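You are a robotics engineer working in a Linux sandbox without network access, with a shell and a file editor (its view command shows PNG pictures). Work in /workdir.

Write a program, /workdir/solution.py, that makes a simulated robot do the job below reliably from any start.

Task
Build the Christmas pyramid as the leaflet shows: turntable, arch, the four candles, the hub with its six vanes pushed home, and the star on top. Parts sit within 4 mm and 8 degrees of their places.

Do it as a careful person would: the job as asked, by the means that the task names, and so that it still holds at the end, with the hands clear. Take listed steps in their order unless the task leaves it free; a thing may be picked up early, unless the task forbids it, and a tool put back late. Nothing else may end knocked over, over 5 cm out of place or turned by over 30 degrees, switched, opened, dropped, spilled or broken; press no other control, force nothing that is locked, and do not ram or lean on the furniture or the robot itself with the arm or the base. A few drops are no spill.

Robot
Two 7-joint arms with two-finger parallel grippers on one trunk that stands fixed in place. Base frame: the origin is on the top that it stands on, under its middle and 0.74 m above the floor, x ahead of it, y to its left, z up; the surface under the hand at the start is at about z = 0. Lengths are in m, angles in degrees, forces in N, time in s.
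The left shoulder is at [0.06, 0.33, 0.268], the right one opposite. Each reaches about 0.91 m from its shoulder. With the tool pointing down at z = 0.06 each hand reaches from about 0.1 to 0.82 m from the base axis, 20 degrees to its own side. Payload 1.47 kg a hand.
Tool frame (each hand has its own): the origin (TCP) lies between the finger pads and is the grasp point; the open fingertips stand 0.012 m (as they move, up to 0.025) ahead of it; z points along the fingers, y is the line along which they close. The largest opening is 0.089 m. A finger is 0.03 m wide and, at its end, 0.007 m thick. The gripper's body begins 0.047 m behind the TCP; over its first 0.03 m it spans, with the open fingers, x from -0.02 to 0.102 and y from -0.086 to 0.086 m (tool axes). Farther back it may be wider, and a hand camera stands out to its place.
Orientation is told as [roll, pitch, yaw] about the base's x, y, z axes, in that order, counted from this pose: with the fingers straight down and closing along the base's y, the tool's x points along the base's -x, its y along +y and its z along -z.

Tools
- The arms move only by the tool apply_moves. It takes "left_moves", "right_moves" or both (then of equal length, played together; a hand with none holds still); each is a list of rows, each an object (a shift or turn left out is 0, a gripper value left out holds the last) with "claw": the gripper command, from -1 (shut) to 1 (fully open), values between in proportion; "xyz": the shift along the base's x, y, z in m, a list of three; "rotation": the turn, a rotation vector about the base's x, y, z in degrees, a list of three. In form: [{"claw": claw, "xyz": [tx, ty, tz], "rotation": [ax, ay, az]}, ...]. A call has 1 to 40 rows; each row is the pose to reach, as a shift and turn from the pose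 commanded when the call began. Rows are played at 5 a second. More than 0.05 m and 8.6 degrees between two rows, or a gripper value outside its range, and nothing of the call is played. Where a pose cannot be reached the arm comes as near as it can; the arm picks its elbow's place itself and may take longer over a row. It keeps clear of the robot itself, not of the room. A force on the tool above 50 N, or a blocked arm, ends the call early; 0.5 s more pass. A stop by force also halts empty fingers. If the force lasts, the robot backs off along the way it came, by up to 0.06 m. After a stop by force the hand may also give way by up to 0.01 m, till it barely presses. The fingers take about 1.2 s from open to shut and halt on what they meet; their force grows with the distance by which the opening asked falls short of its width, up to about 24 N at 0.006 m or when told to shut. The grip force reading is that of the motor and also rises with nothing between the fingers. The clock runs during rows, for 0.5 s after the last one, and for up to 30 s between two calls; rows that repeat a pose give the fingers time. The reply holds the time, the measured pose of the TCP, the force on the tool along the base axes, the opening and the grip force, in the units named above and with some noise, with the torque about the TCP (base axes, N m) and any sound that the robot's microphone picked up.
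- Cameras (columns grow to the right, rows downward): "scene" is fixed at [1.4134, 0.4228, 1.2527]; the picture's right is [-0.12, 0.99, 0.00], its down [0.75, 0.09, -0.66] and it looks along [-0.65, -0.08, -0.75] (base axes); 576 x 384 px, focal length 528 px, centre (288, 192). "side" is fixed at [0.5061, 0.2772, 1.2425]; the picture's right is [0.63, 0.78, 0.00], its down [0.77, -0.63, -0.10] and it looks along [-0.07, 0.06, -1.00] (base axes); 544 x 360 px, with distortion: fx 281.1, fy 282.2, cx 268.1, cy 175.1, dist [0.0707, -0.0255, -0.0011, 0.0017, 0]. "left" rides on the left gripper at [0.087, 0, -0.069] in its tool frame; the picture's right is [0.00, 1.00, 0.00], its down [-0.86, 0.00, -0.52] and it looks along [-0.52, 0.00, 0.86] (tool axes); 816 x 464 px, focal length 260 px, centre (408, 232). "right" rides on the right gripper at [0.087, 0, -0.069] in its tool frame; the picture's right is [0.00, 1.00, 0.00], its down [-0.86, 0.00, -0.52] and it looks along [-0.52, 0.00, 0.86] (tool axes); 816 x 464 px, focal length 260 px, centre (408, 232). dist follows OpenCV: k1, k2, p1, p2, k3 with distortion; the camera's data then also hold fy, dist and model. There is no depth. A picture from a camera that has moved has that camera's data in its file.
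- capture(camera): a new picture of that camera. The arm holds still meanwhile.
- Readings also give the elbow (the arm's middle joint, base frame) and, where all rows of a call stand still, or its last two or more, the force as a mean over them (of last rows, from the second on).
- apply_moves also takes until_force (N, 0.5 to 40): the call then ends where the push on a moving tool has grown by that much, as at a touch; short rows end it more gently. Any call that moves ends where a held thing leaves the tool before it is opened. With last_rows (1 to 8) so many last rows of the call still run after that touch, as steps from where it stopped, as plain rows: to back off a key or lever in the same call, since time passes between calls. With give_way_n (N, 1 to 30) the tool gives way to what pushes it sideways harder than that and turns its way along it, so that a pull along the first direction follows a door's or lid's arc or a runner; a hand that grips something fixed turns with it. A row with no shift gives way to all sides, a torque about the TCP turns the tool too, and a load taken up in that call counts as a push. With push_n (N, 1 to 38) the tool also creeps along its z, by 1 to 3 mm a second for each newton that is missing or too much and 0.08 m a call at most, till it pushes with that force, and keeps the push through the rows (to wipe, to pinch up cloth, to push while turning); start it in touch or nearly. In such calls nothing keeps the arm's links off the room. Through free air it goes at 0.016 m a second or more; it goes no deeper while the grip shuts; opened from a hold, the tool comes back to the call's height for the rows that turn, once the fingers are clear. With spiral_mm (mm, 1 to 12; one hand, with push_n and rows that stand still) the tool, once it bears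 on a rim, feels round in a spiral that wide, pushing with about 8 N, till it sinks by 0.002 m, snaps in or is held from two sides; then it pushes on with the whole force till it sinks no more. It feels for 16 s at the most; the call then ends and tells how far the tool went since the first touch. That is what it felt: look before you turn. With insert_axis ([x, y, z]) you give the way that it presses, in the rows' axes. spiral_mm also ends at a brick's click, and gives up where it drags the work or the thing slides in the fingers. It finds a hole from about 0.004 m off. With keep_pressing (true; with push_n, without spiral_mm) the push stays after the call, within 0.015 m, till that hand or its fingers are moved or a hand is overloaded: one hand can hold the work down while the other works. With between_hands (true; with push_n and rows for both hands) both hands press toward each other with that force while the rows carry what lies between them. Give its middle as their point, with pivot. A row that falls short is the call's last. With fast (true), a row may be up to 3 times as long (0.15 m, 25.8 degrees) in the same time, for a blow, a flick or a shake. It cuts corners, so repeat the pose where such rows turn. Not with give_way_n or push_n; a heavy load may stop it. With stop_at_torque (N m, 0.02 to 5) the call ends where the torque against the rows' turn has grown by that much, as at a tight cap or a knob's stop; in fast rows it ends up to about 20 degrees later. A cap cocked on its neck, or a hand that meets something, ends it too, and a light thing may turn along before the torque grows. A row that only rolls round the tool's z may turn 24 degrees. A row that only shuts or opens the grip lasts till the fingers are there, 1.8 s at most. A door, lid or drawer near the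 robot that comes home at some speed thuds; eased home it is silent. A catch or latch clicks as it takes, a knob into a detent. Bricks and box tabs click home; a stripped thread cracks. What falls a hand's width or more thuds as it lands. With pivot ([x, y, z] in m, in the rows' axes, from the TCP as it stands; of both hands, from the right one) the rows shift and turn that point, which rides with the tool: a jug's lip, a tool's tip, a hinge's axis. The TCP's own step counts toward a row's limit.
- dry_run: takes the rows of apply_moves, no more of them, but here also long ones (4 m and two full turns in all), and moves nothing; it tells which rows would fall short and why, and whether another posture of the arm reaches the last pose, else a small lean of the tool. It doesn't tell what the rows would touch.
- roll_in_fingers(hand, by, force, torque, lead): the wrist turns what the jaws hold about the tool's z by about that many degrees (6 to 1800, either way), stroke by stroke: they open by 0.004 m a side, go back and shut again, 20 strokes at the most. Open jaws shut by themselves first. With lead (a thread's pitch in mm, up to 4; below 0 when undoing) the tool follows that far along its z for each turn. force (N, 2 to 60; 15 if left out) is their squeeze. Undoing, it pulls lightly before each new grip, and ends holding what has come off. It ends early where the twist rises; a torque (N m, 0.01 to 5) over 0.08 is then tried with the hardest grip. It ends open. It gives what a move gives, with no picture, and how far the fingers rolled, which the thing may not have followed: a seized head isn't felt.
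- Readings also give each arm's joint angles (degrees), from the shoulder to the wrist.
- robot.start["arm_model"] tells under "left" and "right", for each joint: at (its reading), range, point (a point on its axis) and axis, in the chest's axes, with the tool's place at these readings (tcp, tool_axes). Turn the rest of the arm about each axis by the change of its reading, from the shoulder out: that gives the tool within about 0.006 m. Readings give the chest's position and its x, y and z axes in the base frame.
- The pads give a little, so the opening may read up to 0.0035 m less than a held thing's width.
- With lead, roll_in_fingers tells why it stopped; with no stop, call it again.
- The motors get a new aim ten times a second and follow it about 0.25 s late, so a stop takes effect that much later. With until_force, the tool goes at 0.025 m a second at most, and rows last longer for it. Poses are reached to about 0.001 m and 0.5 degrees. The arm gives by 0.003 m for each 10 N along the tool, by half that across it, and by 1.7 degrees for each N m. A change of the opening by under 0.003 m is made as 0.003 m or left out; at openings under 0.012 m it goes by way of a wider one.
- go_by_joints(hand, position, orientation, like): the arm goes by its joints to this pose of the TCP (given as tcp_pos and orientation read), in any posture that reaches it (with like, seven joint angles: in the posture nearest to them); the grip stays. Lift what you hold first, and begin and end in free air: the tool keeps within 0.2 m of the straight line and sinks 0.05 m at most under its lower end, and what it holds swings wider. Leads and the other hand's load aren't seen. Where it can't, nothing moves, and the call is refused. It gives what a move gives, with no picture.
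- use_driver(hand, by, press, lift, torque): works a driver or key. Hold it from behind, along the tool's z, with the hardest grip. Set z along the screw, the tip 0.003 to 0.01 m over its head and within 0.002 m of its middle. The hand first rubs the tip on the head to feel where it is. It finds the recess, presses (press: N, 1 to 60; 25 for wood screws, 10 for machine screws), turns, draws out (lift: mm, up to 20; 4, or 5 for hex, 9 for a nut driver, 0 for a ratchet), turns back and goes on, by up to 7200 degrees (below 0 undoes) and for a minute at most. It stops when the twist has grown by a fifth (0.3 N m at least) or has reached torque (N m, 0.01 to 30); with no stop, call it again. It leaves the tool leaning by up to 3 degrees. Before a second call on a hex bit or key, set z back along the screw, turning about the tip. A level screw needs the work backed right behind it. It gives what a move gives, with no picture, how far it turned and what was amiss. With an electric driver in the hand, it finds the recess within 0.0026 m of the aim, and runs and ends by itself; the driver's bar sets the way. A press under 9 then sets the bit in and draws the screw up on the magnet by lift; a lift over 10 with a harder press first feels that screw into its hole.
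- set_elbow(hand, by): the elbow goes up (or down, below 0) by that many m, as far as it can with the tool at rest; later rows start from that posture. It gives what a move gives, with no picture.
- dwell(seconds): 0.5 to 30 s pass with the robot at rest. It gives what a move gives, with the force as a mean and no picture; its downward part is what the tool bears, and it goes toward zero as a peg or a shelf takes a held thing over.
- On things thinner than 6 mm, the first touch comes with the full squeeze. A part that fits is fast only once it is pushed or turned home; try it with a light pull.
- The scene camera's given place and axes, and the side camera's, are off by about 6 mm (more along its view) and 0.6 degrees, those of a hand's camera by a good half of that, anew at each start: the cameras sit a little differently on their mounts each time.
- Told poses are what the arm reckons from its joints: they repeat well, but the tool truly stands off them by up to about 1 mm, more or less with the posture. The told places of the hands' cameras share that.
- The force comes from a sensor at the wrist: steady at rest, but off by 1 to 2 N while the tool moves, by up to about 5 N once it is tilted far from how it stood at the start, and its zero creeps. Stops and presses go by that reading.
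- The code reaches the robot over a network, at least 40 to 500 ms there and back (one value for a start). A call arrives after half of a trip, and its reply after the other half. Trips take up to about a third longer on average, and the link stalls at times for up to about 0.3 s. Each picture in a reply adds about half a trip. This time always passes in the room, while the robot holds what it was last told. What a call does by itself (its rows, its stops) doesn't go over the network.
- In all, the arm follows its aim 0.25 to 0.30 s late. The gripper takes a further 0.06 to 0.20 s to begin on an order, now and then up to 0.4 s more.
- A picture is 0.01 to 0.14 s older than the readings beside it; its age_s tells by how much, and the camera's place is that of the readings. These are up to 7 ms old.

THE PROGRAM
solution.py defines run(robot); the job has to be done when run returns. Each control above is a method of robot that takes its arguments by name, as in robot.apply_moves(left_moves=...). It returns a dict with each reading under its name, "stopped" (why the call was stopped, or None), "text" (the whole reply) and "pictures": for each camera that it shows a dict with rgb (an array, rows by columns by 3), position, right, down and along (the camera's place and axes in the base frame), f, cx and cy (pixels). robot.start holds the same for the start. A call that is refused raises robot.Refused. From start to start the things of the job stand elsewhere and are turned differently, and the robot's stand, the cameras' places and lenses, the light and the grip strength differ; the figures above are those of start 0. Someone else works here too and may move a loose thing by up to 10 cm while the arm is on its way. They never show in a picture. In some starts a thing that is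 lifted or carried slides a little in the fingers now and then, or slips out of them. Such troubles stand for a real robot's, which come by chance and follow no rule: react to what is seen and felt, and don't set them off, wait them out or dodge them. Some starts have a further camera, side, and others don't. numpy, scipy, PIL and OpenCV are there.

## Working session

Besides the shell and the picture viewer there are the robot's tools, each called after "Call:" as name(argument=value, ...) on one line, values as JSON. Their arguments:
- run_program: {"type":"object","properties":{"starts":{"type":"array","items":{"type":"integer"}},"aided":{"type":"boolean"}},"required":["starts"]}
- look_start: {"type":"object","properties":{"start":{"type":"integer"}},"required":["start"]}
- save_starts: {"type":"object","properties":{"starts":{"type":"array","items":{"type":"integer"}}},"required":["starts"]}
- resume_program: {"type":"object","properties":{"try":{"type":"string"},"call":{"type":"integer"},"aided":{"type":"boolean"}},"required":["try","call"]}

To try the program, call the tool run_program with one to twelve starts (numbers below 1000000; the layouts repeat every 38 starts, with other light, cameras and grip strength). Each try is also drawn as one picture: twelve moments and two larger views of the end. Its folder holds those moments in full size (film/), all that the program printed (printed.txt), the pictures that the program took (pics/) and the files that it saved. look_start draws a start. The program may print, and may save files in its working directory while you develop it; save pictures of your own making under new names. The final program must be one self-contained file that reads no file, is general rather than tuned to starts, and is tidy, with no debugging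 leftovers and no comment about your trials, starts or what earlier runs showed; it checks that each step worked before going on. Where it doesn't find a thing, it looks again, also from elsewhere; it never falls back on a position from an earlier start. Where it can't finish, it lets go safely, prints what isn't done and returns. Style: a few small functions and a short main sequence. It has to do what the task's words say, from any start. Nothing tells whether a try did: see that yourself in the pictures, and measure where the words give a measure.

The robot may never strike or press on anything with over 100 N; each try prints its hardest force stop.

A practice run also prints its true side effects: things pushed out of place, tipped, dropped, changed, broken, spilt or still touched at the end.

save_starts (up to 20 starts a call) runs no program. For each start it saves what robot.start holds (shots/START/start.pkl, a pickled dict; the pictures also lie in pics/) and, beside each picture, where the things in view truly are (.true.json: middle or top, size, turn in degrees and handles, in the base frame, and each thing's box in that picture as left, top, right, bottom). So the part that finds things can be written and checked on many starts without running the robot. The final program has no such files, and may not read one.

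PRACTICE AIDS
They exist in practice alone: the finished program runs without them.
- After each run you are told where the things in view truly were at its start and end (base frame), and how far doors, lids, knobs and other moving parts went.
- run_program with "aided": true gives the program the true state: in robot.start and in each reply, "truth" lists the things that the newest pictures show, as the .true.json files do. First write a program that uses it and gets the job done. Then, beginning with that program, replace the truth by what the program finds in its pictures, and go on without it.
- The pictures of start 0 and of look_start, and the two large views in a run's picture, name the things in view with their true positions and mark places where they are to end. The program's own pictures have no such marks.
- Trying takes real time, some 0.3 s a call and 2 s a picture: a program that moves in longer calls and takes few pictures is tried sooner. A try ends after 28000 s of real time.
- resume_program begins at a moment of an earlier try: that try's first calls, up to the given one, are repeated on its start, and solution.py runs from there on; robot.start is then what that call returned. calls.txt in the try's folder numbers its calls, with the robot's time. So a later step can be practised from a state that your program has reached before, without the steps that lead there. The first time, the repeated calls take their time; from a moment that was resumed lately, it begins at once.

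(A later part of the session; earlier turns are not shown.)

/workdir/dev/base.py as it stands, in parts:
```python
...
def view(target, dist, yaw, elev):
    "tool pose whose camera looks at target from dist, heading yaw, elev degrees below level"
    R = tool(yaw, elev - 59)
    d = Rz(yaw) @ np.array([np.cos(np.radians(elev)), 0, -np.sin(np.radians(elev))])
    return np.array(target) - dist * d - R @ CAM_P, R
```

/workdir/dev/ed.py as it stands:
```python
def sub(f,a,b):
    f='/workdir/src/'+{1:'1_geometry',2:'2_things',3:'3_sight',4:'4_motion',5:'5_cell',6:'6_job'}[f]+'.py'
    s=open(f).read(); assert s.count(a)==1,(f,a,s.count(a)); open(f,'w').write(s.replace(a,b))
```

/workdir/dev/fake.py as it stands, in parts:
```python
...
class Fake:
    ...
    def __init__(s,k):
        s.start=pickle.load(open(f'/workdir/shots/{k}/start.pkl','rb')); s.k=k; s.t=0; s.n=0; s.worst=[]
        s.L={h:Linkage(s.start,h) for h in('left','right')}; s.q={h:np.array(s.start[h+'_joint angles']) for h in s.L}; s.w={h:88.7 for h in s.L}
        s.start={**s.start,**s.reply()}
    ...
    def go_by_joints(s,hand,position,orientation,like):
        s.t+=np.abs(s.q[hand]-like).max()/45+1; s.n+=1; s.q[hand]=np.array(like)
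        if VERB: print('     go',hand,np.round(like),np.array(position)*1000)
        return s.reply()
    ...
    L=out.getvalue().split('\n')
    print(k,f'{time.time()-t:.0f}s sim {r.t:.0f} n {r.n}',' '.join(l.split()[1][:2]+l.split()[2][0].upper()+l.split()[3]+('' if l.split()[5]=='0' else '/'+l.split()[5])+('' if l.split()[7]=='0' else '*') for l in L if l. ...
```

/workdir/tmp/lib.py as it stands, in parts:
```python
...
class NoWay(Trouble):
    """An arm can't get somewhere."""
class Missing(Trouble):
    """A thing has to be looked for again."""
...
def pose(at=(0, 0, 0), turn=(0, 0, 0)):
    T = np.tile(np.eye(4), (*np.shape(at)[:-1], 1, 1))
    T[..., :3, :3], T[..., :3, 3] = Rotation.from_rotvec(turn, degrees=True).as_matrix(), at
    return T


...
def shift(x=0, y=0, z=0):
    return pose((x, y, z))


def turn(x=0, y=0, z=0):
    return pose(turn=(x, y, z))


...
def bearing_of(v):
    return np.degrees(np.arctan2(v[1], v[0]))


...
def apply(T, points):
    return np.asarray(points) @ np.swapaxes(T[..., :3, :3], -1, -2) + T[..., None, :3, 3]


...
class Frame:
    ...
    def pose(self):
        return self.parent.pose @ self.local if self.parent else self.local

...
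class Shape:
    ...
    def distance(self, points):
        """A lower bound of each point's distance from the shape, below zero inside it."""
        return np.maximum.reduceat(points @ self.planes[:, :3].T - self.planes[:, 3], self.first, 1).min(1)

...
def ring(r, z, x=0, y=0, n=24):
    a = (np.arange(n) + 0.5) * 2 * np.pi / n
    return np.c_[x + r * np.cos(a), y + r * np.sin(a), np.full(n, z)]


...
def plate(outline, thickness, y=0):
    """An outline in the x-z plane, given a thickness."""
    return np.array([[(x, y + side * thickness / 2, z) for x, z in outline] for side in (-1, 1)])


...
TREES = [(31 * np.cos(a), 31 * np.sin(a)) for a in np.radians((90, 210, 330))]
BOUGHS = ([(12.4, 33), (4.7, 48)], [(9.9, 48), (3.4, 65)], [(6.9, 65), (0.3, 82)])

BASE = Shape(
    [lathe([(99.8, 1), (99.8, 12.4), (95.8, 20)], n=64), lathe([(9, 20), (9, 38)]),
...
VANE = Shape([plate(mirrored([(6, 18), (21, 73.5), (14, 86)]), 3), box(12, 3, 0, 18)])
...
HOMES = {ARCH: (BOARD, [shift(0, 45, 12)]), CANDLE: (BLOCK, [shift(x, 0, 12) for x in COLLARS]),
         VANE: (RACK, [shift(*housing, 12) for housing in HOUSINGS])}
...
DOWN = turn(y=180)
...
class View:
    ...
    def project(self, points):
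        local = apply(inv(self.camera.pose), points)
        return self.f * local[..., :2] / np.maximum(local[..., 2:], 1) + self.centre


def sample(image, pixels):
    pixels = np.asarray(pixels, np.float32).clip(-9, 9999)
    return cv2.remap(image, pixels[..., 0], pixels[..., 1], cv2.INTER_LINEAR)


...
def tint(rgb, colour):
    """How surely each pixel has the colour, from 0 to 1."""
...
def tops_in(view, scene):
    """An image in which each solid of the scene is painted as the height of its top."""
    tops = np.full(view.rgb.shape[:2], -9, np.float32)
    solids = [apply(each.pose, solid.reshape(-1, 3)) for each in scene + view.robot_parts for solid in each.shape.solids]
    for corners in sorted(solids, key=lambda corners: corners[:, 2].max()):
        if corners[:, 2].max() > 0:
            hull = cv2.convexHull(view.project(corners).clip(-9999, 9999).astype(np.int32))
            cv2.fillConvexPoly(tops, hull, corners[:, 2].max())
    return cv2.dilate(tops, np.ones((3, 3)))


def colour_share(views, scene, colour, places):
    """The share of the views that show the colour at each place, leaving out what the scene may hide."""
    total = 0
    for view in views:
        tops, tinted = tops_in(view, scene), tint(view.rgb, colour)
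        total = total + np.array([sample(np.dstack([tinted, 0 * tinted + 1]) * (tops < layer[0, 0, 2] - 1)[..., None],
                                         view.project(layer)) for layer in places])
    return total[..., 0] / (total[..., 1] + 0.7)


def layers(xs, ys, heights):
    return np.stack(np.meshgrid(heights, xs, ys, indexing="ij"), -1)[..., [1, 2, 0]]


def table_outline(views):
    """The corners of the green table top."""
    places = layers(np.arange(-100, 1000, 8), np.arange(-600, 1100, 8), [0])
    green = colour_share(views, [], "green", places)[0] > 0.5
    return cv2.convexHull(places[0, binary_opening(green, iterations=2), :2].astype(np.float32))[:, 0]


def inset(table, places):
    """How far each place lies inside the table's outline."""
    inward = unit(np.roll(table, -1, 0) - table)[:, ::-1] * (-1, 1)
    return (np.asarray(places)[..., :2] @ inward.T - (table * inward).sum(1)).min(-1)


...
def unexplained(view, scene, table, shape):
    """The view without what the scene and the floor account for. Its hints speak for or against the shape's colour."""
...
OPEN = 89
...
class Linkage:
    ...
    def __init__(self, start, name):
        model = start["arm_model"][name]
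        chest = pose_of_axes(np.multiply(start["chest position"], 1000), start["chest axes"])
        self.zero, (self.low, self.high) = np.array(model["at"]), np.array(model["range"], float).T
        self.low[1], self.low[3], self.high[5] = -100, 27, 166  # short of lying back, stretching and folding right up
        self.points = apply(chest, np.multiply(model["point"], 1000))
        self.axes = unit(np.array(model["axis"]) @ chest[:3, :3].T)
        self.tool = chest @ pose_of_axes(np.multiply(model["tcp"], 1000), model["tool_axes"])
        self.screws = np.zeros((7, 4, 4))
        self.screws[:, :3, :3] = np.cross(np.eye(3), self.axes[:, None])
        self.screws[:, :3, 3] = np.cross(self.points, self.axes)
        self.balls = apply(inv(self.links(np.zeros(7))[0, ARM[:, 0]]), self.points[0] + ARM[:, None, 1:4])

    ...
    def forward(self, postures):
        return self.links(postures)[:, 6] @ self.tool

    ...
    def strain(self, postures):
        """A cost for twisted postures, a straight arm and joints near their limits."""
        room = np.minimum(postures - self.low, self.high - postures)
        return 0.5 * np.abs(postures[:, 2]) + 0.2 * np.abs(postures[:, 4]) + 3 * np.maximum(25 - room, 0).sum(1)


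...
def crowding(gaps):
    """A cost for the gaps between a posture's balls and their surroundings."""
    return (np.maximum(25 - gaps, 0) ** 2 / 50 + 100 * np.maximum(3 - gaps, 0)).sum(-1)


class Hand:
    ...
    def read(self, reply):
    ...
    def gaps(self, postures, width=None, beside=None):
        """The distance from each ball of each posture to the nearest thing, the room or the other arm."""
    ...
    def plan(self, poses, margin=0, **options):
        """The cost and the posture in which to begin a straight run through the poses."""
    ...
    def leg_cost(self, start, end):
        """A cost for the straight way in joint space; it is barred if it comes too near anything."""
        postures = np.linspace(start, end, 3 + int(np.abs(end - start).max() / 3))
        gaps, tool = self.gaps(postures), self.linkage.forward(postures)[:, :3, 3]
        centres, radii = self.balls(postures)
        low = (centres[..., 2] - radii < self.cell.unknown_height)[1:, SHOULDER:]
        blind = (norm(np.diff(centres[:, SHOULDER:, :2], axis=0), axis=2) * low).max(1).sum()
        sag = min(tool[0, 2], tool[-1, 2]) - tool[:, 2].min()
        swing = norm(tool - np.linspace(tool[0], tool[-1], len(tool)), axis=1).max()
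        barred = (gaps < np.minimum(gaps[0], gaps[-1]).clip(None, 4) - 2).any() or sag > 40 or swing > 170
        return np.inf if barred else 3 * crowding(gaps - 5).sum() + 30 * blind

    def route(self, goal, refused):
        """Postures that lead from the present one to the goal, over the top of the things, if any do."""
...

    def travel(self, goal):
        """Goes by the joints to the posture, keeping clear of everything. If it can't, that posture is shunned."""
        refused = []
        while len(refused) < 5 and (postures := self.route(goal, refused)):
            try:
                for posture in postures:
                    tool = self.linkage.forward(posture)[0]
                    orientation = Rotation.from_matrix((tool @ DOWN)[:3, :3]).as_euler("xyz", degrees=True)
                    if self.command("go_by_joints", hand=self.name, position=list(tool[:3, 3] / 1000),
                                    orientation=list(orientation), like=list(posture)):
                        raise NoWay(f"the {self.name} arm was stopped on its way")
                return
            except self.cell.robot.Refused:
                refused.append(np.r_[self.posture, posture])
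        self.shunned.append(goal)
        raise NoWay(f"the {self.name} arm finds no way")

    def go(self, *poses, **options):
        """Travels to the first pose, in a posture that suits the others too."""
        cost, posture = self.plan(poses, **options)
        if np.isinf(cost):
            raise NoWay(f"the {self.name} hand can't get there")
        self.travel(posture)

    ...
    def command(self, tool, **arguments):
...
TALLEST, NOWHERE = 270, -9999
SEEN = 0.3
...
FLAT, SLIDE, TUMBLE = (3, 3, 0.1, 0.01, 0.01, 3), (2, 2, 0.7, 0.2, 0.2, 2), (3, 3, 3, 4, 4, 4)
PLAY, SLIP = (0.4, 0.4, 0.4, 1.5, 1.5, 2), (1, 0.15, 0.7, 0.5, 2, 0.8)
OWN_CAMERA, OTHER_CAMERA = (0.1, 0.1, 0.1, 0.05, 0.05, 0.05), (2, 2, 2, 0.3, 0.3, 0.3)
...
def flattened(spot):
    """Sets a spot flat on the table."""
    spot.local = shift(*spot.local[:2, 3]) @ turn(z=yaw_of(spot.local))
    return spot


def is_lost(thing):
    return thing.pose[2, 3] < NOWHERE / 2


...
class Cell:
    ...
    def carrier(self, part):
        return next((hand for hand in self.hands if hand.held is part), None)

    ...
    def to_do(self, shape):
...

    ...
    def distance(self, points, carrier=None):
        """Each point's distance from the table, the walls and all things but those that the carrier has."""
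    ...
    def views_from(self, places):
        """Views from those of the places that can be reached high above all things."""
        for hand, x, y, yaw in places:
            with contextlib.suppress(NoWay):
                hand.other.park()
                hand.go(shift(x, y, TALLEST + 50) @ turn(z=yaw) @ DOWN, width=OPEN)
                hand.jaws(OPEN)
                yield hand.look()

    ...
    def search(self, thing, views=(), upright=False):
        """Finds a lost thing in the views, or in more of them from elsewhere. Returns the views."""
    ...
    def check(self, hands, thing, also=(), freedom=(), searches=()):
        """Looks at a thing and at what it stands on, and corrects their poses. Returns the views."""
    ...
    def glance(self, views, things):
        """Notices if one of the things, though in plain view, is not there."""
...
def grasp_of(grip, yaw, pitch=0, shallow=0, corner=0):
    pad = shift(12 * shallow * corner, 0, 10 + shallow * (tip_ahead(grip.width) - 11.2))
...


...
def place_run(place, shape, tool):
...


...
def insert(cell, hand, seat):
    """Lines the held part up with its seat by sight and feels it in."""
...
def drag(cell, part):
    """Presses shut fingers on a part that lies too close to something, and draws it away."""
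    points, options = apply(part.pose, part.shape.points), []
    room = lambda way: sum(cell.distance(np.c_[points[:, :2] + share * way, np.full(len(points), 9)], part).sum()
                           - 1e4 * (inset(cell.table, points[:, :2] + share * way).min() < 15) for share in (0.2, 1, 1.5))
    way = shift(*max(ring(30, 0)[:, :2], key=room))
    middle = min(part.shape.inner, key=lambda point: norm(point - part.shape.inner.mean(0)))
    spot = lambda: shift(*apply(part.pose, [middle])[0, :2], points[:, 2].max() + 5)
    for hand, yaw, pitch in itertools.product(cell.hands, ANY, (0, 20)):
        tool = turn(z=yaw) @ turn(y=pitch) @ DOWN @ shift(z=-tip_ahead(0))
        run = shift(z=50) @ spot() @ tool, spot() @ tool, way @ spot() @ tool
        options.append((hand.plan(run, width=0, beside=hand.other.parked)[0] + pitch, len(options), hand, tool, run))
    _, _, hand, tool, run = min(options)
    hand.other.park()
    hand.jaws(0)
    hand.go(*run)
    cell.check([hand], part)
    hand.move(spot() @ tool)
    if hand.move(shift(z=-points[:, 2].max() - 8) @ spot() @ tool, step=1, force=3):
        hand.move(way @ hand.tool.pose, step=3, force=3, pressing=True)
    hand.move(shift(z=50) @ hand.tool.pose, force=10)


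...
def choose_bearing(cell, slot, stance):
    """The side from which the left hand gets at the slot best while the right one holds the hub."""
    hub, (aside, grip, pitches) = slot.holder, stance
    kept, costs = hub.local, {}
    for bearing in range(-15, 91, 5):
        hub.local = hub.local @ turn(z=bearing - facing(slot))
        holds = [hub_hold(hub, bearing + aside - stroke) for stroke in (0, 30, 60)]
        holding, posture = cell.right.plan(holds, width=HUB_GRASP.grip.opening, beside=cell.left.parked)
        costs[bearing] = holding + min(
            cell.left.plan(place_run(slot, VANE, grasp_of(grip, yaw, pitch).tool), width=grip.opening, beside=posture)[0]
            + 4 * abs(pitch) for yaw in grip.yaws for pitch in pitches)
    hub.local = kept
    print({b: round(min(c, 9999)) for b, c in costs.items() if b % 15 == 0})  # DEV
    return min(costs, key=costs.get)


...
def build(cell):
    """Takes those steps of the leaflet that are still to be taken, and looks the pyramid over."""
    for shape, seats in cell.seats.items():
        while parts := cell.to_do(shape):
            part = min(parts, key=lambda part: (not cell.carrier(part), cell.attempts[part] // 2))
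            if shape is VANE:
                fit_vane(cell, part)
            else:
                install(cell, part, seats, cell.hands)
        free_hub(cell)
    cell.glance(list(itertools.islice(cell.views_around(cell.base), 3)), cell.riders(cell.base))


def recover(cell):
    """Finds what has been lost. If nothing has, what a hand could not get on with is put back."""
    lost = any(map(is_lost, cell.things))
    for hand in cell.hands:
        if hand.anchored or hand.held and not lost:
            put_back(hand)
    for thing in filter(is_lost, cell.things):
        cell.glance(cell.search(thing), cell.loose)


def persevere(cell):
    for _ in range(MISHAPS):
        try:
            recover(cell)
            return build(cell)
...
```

```bash
cd /workdir; export OMP_NUM_THREADS=1; python - <<'E'
s=open('dev/fake.py').read()
s=s.replace("        s.t+=np.abs(s.q[hand]-like).max()/45+1;","""        H=[h for h in s.cell.hands if h.name==hand][0] if hasattr(s,'cell') else None
        if H and H.held:
            P=s.L[hand].forward(np.linspace(s.q[hand],like,20))[:,:3,3]; s.car.setdefault(H.held,[]).append((P[:,2].max(),inset(s.cell.table,P).min()))
        s.t+=np.abs(s.q[hand]-like).max()/45+1;""")
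s=s.replace("s.worst=[]","s.worst=[]; s.car={}")
s=s.replace("set(r.worst) or '',err,","set(r.worst) or '',err,'Z',sorted(int(np.max(c,0)[0]) for c in r.car.values())[-4:],'in',sorted(int(np.min(c,0)[1]) for c in r.car.values())[:4],")
open('dev/fake.py','w').write(s)
E
(python dev/fake.py 29 10 23 2 24 31 > tmp/f1.txt 2>&1 &); python dev/fake.py 0 1 3 5 12 20 | sed 's/ tu.* W / W /'; sleep 10; sed 's/ tu.* W / W /' tmp/f1.txt
```

```text
0 25s sim 611 n 285 W 203 []   Z [472, 521, 522, 708] in [67, 75, 84, 101]
1 23s sim 598 n 281 W 203 []   Z [411, 452, 475, 485] in [58, 63, 64, 83]
3 26s sim 603 n 285 W 203 []   Z [390, 390, 411, 585] in [43, 56, 70, 70]
5 25s sim 606 n 289 W 203 []   Z [389, 389, 390, 512] in [61, 93, 93, 95]
12 21s sim 597 n 284 W 224 []   Z [380, 390, 438, 694] in [31, 43, 49, 69]
20 22s sim 609 n 285 W 216 []   Z [390, 390, 399, 410] in [53, 53, 55, 64]
29 26s sim 603 n 286 W 203 []   Z [390, 390, 397, 410] in [-153, 90, 90, 108]
10 27s sim 605 n 283 W 228 []   Z [390, 397, 480, 512] in [64, 88, 99, 109]
23 28s sim 610 n 286 W 268 []   Z [399, 401, 456, 660] in [37, 47, 51, 56]
2 21s sim 600 n 287 W 240 []   Z [385, 390, 512, 741] in [24, 38, 67, 69]
24 26s sim 619 n 296 W 228 []   Z [397, 560, 578, 702] in [-85, 49, 73, 73]
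31 23s sim 612 n 286 W 223 []   Z [390, 390, 438, 524] in [35, 40, 42, 50]
```

```bash
cd /workdir; export OMP_NUM_THREADS=1; python - <<'E'
import sys; sys.path.insert(0,'dev')
from ed import sub
sub(4,'''        return np.inf if barred else 3 * crowding(gaps - 5).sum() + 30 * blind
''','''        exposed = self.held and max(0, tool[:, 2].max() - 400) + 5 * max(0, 50 - inset(self.cell.table, tool).min())
        return np.inf if barred else 3 * crowding(gaps - 5).sum() + 30 * blind + (exposed or 0)
''')
sub(4,'''"""A cost for the straight way in joint space; it is barred if it comes too near anything."""''','''"""A cost for the straight way in joint space: best clear of all things, with a load low and over the table."""''')
s=open('src/4_motion.py').read()
i,j=s.index("    def travel("),s.index("    def go(self")
s=s[:i]+'''    def leg(self, posture, halvings=2):
        """Goes straight by the joints to the posture, in halves if the robot won't do it in one."""
        tool = self.linkage.forward(posture)[0]
        orientation = Rotation.from_matrix((tool @ DOWN)[:3, :3]).as_euler("xyz", degrees=True)
        try:
            if self.command("go_by_joints", hand=self.name, position=list(tool[:3, 3] / 1000),
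                            orientation=list(orientation), like=list(posture)):
                raise NoWay(f"the {self.name} arm was stopped on its way")
        except self.cell.robot.Refused:
            if not halvings:
                raise
            for stop in ((self.posture + posture) / 2, posture):
                self.leg(stop, halvings - 1)

    def travel(self, goal):
        """Goes to the posture, keeping clear of everything. If it can't, that posture is shunned."""
        refused = []
        while len(refused) < 4 and (postures := self.route(goal, refused)):
            try:
                for posture in postures:
                    self.leg(posture)
                return
            except self.cell.robot.Refused:
                refused.append(np.r_[self.posture, posture])
        self.shunned.append(goal)
        raise NoWay(f"the {self.name} arm finds no way")

'''+s[j:]
open('src/4_motion.py','w').write(s)
sub(5,"hand.go(shift(x, y, TALLEST + 50) @ turn(z=yaw) @ DOWN, width=OPEN)","hand.go(shift(x, y, TALLEST + 50) @ turn(z=yaw) @ DOWN, margin=25, width=OPEN)")
sub(4,"        self.points = apply(chest,","        self.low[6], self.high[6] = -166, 166\n        self.points = apply(chest,")
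E
cat src/[1-6]*.py > tmp/lib.py; (python dev/fake.py 29 10 23 2 24 31 > tmp/f1.txt 2>&1 &); python dev/fake.py 0 1 3 5 12 20 | sed 's/ tu.* W / W /'; sleep 10; sed 's/ tu.* W / W /' tmp/f1.txt
```

```text
0 31s sim 604 n 281 W 203 []   Z [390, 390, 411, 530] in [74, 79, 84, 101]
1 28s sim 600 n 282 W 203 []   Z [390, 390, 390, 412] in [4, 63, 64, 83]
3 25s sim 605 n 287 W 203 []   Z [390, 390, 390, 390] in [43, 56, 70, 70]
5 27s sim 606 n 285 W 203 []   Z [383, 390, 390, 410] in [61, 90, 93, 104]
12 21s sim 598 n 282 W 224 []   Z [384, 390, 405, 438] in [43, 49, 69, 89]
20 21s sim 604 n 285 W 223 []   Z [385, 393, 399, 421] in [53, 53, 55, 64]
29 27s sim 608 n 287 W 203 []   Z [390, 390, 403, 410] in [71, 90, 90, 108]
10 29s sim 611 n 282 W 228 []   Z [390, 391, 397, 427] in [64, 88, 99, 109]
23 28s sim 614 n 292 W 268 []   Z [390, 390, 390, 399] in [37, 46, 51, 56]
2 21s sim 599 n 285 W 240 []   Z [390, 390, 392, 438] in [38, 42, 67, 69]
24 27s sim 611 n 290 W 228 ['Trying again, as the left arm finds no way.']   Z [390, 390, 390, 397] in [49, 75, 77, 79]
31 24s sim 605 n 287 W 223 []   Z [390, 390, 390, 424] in [35, 40, 42, 49]
```

```bash
cd /workdir; export OMP_NUM_THREADS=1; python dev/fake.py -v 24 | grep -B12 -A12 "finds no way" | cut -c1-150 | head -40
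```

```text
choose vane left 115 pitch 0 grip 0 pad [ 0. 10.] 4
     go left [-10.  38.   5.  77.  -3.  66.  42.] [695.8 401.4 150. ]
     go left [-27.  -1. -19. 120.  29. 108. 144.] [339.3 438.6 270.5]
     go left [-16.  37. -39. 109.  56. 133. 142.] [400.  438.  212.2]
     go left [ -8.  28. -39. 121.  59. 125. 144.] [400.  368.1 212.2]
   off [-0. -0. 40.] [ 0.  0. -0.] slip [ 0.  0. 10.] [0. 0. 0.]
   off [ 0. -0. 20.] [ 0. -0.  0.] slip [ 0.  0. 10.] [0. 0. 0.]
   height [ 0. -0. -4.]
   seated [0. 0. 0.] [0. 0. 0.]
===== star
choose star left 146 pitch 20 grip 0 pad [ 0. 10.] 38
     go right [-10. -30.   0. 118.   0.  92.  -0.] [ 369.7 -384.5  390.4]
Trying again, as the left arm finds no way.
===== star
choose star left 154 pitch 0 grip 0 pad [ 0. 10.] 74
     go left [-16.  37. -39. 109.  56. 133. 142.] [400.  439.  212.2]
     go left [-27.  -1. -19. 120.  29. 109. 144.] [339.1 439.4 270.6]
     go left [  87.  -30.    0.  118.    0.   92. -142.] [ 75.9  16.  390.5]
     go left [ 143.  -53.  -56.  163.  -47.   63. -142.] [ 57.   70.  114.5]
     go left [  84.  -30.    0.  118.    0.   92. -141.] [ 95.5  17.6 390.5]
     go left [  15.  -25.   -0.  126.   -0.   78. -135.] [400.  237.1 315.7]
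   watch 67 1
     go right [ 42.  31.  -1.  48.  19.  97. 105.] [458.7 135.4 409.6]
   off [-0. -0. 37.] [ 0. -0. -0.] slip [ 0.  0. 10.] [0. 0. 0.]
   off [ 0. -0. 17.] [-0. -0. -0.] slip [ 0.  0. 10.] [0. 0. 0.]
```

```bash
cd /workdir; export OMP_NUM_THREADS=1; python - <<'E'
import sys; sys.path.insert(0,'dev')
from ed import sub
sub(6,'''            part = min(parts, key=lambda part: (not cell.carrier(part), cell.attempts[part] // 2))
''','''            part = min(parts, key=lambda part: (not cell.carrier(part), is_lost(part), cell.attempts[part] // 2))
            if is_lost(part):
                raise Missing(part, "is still missing")
''')
sub(6,'''        cell.glance(cell.search(thing), cell.loose)
''','''        try:
            cell.glance(cell.search(thing), cell.loose)
        except Hopeless:
            may_hide_among_its_like = thing.shape in HOMES and not all(map(is_lost, cell.to_do(thing.shape)))
            if not may_hide_among_its_like:
                raise
''')
E
cat src/[1-6]*.py > tmp/lib.py; (python dev/fake.py 4 6 7 8 9 11 13 14 15 16 17 18 19 > tmp/f1.txt 2>&1 &); python dev/fake.py 21 22 25 26 27 28 30 32 33 34 35 36 37 | sed 's/ tu.* W / W /'; sleep 20; sed 's/ tu.* W / W /' tmp/f1.txt
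```

```text
21 20s sim 600 n 281 W 203 []   Z [390, 390, 390, 390] in [62, 76, 91, 103]
22 22s sim 605 n 284 W 203 []   Z [390, 391, 394, 410] in [28, 55, 90, 117]
25 22s sim 599 n 285 W 223 []   Z [390, 390, 402, 528] in [42, 46, 50, 52]
26 26s sim 604 n 283 W 203 []   Z [389, 390, 390, 410] in [54, 72, 82, 86]
27 21s sim 588 n 278 W 223 []   Z [390, 390, 390, 438] in [53, 64, 66, 67]
28 24s sim 613 n 284 W 213 []   Z [390, 390, 390, 405] in [53, 59, 74, 89]
30 22s sim 607 n 289 W 223 []   Z [396, 402, 557, 571] in [31, 40, 47, 82]
32 20s sim 597 n 282 W 203 []   Z [390, 410, 423, 446] in [74, 76, 81, 87]
33 19s sim 591 n 281 W 223 []   Z [390, 390, 396, 402] in [55, 72, 85, 101]
34 25s sim 607 n 284 W 223 []   Z [390, 390, 399, 438] in [24, 43, 82, 87]
35 23s sim 620 n 288 W 203 []   Z [390, 390, 390, 411] in [83, 88, 104, 122]
36 24s sim 625 n 285 W 203 []   Z [390, 390, 395, 411] in [85, 89, 94, 103]
37 21s sim 598 n 284 W 203 []   Z [375, 383, 390, 411] in [66, 77, 77, 102]
4 19s sim 598 n 280 W 223 []   Z [390, 390, 392, 438] in [50, 76, 87, 95]
6 24s sim 608 n 284 W 223 []   Z [390, 390, 390, 438] in [37, 85, 86, 89]
7 20s sim 594 n 281 W 203 []   Z [390, 390, 390, 390] in [35, 37, 50, 65]
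8 22s sim 608 n 284 W 203 []   Z [390, 390, 390, 411] in [83, 111, 129, 133]
9 22s sim 590 n 279 W 223 []   Z [389, 390, 390, 438] in [59, 80, 92, 107]
11 17s sim 591 n 278 W 202 []   Z [390, 390, 390, 582] in [55, 57, 58, 75]
13 21s sim 608 n 289 W 240 []   Z [390, 390, 390, 438] in [55, 72, 78, 85]
14 21s sim 607 n 283 W 240 []   Z [391, 391, 402, 420] in [37, 43, 53, 64]
15 20s sim 597 n 282 W 223 []   Z [390, 390, 391, 423] in [59, 60, 64, 74]
16 23s sim 614 n 284 W 224 []   Z [390, 390, 390, 402] in [40, 80, 98, 113]
17 22s sim 601 n 284 W 203 []   Z [390, 390, 411, 737] in [58, 75, 86, 99]
18 21s sim 600 n 281 W 203 []   Z [390, 390, 397, 410] in [46, 59, 90, 114]
19 20s sim 601 n 283 W 203 []   Z [390, 391, 393, 411] in [50, 68, 76, 90]
```

```bash
cd /workdir; cat src/[1-6]*.py | grep -v "# DEV" | awk 'length>120 {print NR": "$0}'; cat src/[1-6]*.py | grep -v "# DEV" | wc -l; python -m pyflakes tmp/lib.py 2>&1 | head
```

```text
277:      *(apply(shift(z=30) @ turn(y=a), plate([(0, 0), (5.3, 7.3), (0, 21), (-5.3, 7.3)], 4)) for a in range(0, 360, 72))])
488:     solids = [apply(each.pose, solid.reshape(-1, 3)) for each in scene + view.robot_parts for solid in each.shape.solids]
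530:     share = np.float32([colour_share(views, scene, colour, [layer])[0] for colour, layer in zip(colours.values(), places)])
600:         poses = np.vstack([best, best.repeat(8, 0) @ pose(moves[:, :3], moves[:, 3:] * 120 / shape.radius)]) @ inv(centre)
799:             cost += np.where(reached & (gaps.min(1) > margin), crowding(gaps) + self.linkage.strain(postures), np.inf) / len(poses)
1026:         hands = sorted((hand for hand in self.hands if not hand.held), key=lambda h: norm(h.linkage.points[0, :2] - site))
1084:         freedom = {**{view.camera: OTHER_CAMERA for view in views}, **{flattened(thing.parent): FLAT for thing in known}}
1094:             views, needed = [unexplained(view, scene, self.table, thing.shape) for view in views], SEEN + 0.6 / len(views)
1316:     cell.check([hand, hand.other], part, freedom={part: (0.4, 0.4, 3, 1.5, 1.5, 2)}, searches={part: (0, 0, 20, 0, 0, 0)})
1354:                            - 1e4 * (inset(cell.table, points[:, :2] + share * way).min() < 15) for share in (0.2, 1, 1.5))
1424:             cell.left.plan(place_run(slot, VANE, grasp_of(grip, yaw, pitch).tool), width=grip.opening, beside=posture)[0]
1554
python3.13: No module named pyflakes
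```

```bash
cd /workdir; export OMP_NUM_THREADS=1; python - <<'E'
import sys; sys.path.insert(0,'dev')
from ed import sub
sub(2,'''     *(apply(shift(z=30) @ turn(y=a), plate([(0, 0), (5.3, 7.3), (0, 21), (-5.3, 7.3)], 4)) for a in range(0, 360, 72))])''',
'''     *(apply(shift(z=30) @ turn(y=a), plate(STAR_RAY, 4)) for a in range(0, 360, 72))])''')
sub(2,"[(6.9, 65), (0.3, 82)])\n","[(6.9, 65), (0.3, 82)])\nSTAR_RAY = [(0, 0), (5.3, 7.3), (0, 21), (-5.3, 7.3)]\n")
sub(3,'''    tops = np.full(view.rgb.shape[:2], -9, np.float32)
    solids = [apply(each.pose, solid.reshape(-1, 3)) for each in scene + view.robot_parts for solid in each.shape.solids]
''','''    tops, things = np.full(view.rgb.shape[:2], -9, np.float32), scene + view.robot_parts
    solids = [apply(thing.pose, solid.reshape(-1, 3)) for thing in things for solid in thing.shape.solids]
''')
sub(3,"share = np.float32([colour_share(views, scene, colour, [layer])[0] for colour, layer in zip(colours.values(), places)])",
"share = np.float32([colour_share(views, scene, colour, layer) for colour, layer in zip(colours.values(), places)])")
sub(3,'''        tops, tinted = tops_in(view, scene), tint(view.rgb, colour)
        total = total + np.array([sample(np.dstack([tinted, 0 * tinted + 1]) * (tops < layer[0, 0, 2] - 1)[..., None],
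                                         view.project(layer)) for layer in places])
''','''        shown = np.float32(tops_in(view, scene) < layer[0, 0, 2] - 1)
        total = total + sample(np.dstack([tint(view.rgb, colour) * shown, shown]), view.project(layer))
''')
sub(3,"def colour_share(views, scene, colour, places):\n    \"\"\"The share of the views that show the colour at each place,","def colour_share(views, scene, colour, layer):\n    \"\"\"The share of the views that show the colour at each place of a layer,")
sub(3,'''    places = layers(np.arange(-100, 1000, 8), np.arange(-600, 1100, 8), [0])
    green = colour_share(views, [], "green", places)[0] > 0.5
    return cv2.convexHull(places[0, binary_opening(green, iterations=2), :2].astype(np.float32))[:, 0]''',
'''    places = layers(np.arange(-100, 1000, 8), np.arange(-600, 1100, 8), [0])[0]
    green = colour_share(views, [], "green", places) > 0.5
    return cv2.convexHull(places[binary_opening(green, iterations=2), :2].astype(np.float32))[:, 0]''')
sub(3,'''        poses = np.vstack([best, best.repeat(8, 0) @ pose(moves[:, :3], moves[:, 3:] * 120 / shape.radius)]) @ inv(centre)
''','''        varied = best.repeat(8, 0) @ pose(moves[:, :3], moves[:, 3:] * 120 / shape.radius)
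        poses = np.vstack([best, varied]) @ inv(centre)
''')
sub(4,'''            cost += np.where(reached & (gaps.min(1) > margin), crowding(gaps) + self.linkage.strain(postures), np.inf) / len(poses)
''','''            effort = (crowding(gaps) + self.linkage.strain(postures)) / len(poses)
            cost += np.where(reached & (gaps.min(1) > margin), effort, np.inf)
''')
sub(5,'''        hands = sorted((hand for hand in self.hands if not hand.held), key=lambda h: norm(h.linkage.points[0, :2] - site))
        yaws = lambda hand: bearing_of(site - hand.linkage.points[0, :2]) + np.arange(45, 360, 90)
''','''        way = {hand: site - hand.linkage.points[0, :2] for hand in self.hands if not hand.held}
        hands = sorted(way, key=lambda hand: norm(way[hand]))
        yaws = lambda hand: bearing_of(way[hand]) + np.arange(45, 360, 90)
''')
sub(5,"freedom = {**{view.camera: OTHER_CAMERA for view in views}, **{flattened(thing.parent): FLAT for thing in known}}","freedom = {view.camera: OTHER_CAMERA for view in views} | {flattened(thing.parent): FLAT for thing in known}")
sub(5,'''            views, needed = [unexplained(view, scene, self.table, thing.shape) for view in views], SEEN + 0.6 / len(views)
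''','''            views = [unexplained(view, scene, self.table, thing.shape) for view in views]
            needed += 0.6 / len(views)
''')
sub(6,"    cell.check([hand, hand.other], part, freedom={part: (0.4, 0.4, 3, 1.5, 1.5, 2)}, searches={part: (0, 0, 20, 0, 0, 0)})",
"    cell.check([hand, hand.other], part, freedom={part: SINK}, searches={part: (0, 0, 20, 0, 0, 0)})")
sub(5,"PLAY, SLIP = (0.4, 0.4, 0.4, 1.5, 1.5, 2), (1, 0.15, 0.7, 0.5, 2, 0.8)","PLAY, SINK, SLIP = (0.4, 0.4, 0.4, 1.5, 1.5, 2), (0.4, 0.4, 3, 1.5, 1.5, 2), (1, 0.15, 0.7, 0.5, 2, 0.8)")
sub(6,'''    room = lambda way: sum(cell.distance(np.c_[points[:, :2] + share * way, np.full(len(points), 9)], part).sum()
                           - 1e4 * (inset(cell.table, points[:, :2] + share * way).min() < 15) for share in (0.2, 1, 1.5))
    way = shift(*max(ring(30, 0)[:, :2], key=room))
''','''    room = lambda places: cell.distance(places, part).sum() - 1e4 * (inset(cell.table, places).min() < 15)
    outline = points * (1, 1, 0) + (0, 0, 9)
    way = shift(*max(ring(30, 0), key=lambda way: sum(room(outline + share * way) for share in (0.2, 1, 1.5))))
''')
sub(6,"outline = points *","footprint = points *"); sub(6,"room(outline + share","room(footprint + share")
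sub(6,'''        costs[bearing] = holding + min(
            cell.left.plan(place_run(slot, VANE, grasp_of(grip, yaw, pitch).tool), width=grip.opening, beside=posture)[0]
            + 4 * abs(pitch) for yaw in grip.yaws for pitch in pitches)
''','''        runs = [(pitch, place_run(slot, VANE, grasp_of(grip, yaw, pitch).tool)) for yaw in grip.yaws for pitch in pitches]
        costs[bearing] = holding + min(
            cell.left.plan(run, width=grip.opening, beside=posture)[0] + 4 * abs(pitch) for pitch, run in runs)
''')
sub(6,'''        runs = [(pitch, place_run(slot, VANE, grasp_of(grip, yaw, pitch).tool)) for yaw in grip.yaws for pitch in pitches]
        costs[bearing] = holding + min(
            cell.left.plan(run, width=grip.opening, beside=posture)[0] + 4 * abs(pitch) for pitch, run in runs)
''','''        pushing = lambda tool: cell.left.plan(place_run(slot, VANE, tool), width=grip.opening, beside=posture)[0]
        costs[bearing] = holding + min(pushing(grasp_of(grip, yaw, pitch).tool) + 4 * abs(pitch)
                                       for yaw in grip.yaws for pitch in pitches)
''')
E
cat src/[1-6]*.py | grep -v "# DEV" | awk 'length>120 {print NR": "$0}'; cat src/[1-6]*.py > tmp/lib.py; python dev/fake.py 3; python dev/finds.py cases/030_start236_08* cases/036_start1009_10* cases/036_start1001_12*; cat dev/surv.py | head -20
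```

```text
3 20s sim 605 n 287 tuR19 arL133 caL56 caL55 caL72 caL96 huL50 vaL150 vaL135 vaL129 vaL149 vaL132 vaL119 stL51 W 203 []   Z [390, 390, 390, 390] in [43, 56, 70, 70]
030_start236_08_star [392.  64.  26.] 0 9:6s err [-0.2 -0.3 -0.4] tilt 0 low 0.1  support 0.56 
036_start1009_10_arch [274. 203.  79.] 116 4:8s err [ 0.6 -1.   1. ] tilt 116 low 6.4  support 0.79 
036_start1001_12_vane [620. 760.   2.] 180 4:7s err [ 2.9  0.9 -0.5] tilt 90 low 0.0  support 0.88 
# surv.py lib run...: the survey of recorded tries, against the truth
import sys,io,contextlib,importlib,time,pickle; sys.path.insert(0,'/workdir/dev'); sys.path.insert(0,'/workdir/tmp')
lib=importlib.import_module(sys.argv[1]); import numpy as np; lib.report=lambda *a:0
for run in sys.argv[2:]:
    with open(f'/workdir/runs/{run}/calls.pkl','rb') as f:
        start=pickle.load(f); caps=[]; T={}
        for t in start['truth']: T.setdefault(t['name'],t)
        while len(caps)<9:
            c=pickle.load(f)
            if isinstance(c[2],str): continue
            for t in c[2].get('truth',[]): T.setdefault(t['name'],t)
            if c[0]=='capture': caps.append(c)
    G=[]
    class R: pass
    R.start=start; cell=lib.Cell(R); views=[]
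    for hand in cell.hands:
        own=[lib.View(c[2]['pictures'][hand.name],lib.CAMERA) for c in caps if c[1]['camera']==hand.name]
        for v in own: v.robot_parts=[lib.Frame(v.tool,shape=p.shape) for p in (hand.fingers,hand.housing)]
        views+=hand.calibrate(own); G.append(np.log(hand.gains)[::2].round(2))
    cell.table=lib.table_outline(views); out=[]; t0=time.time()
```

```bash
cd /workdir && ls && wc -l src/*.py && cat dev/mk.sh && ls runs | tail -8
```

```text
__pycache__
cases
dev
pics
runs
shots
solution.py
src
start0
tmp
  244 src/1_geometry.py
   73 src/2_things.py
  293 src/3_sight.py
  305 src/4_motion.py
  260 src/5_cell.py
  395 src/6_job.py
 1570 total
#!/bin/bash
# [DROP=dict] [ONLY=tuple] mk.sh [run calls]: development build, optionally fast-forwarding through the first calls of a recorded try
cd /workdir
cat src/[1-6]*.py dev/tail.py > solution.py
cat src/[1-6]*.py > tmp/lib.py
if [ -n "$1" ]; then sed -i "s#^REPLAY = .*#REPLAY = ('/workdir/runs/$1/calls.pkl', $2)#" solution.py; fi
if [ -n "$DROP" ]; then sed -i "s#^DROP = .*#DROP = $DROP#" solution.py; fi
if [ -n "$ONLY" ]; then sed -i "s#^ONLY = .*#ONLY = $ONLY#" solution.py; fi
python -m py_compile solution.py
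036_start1002
036_start1003
036_start1004
036_start1005
036_start1006
036_start1008
036_start1009
036_start1010
```

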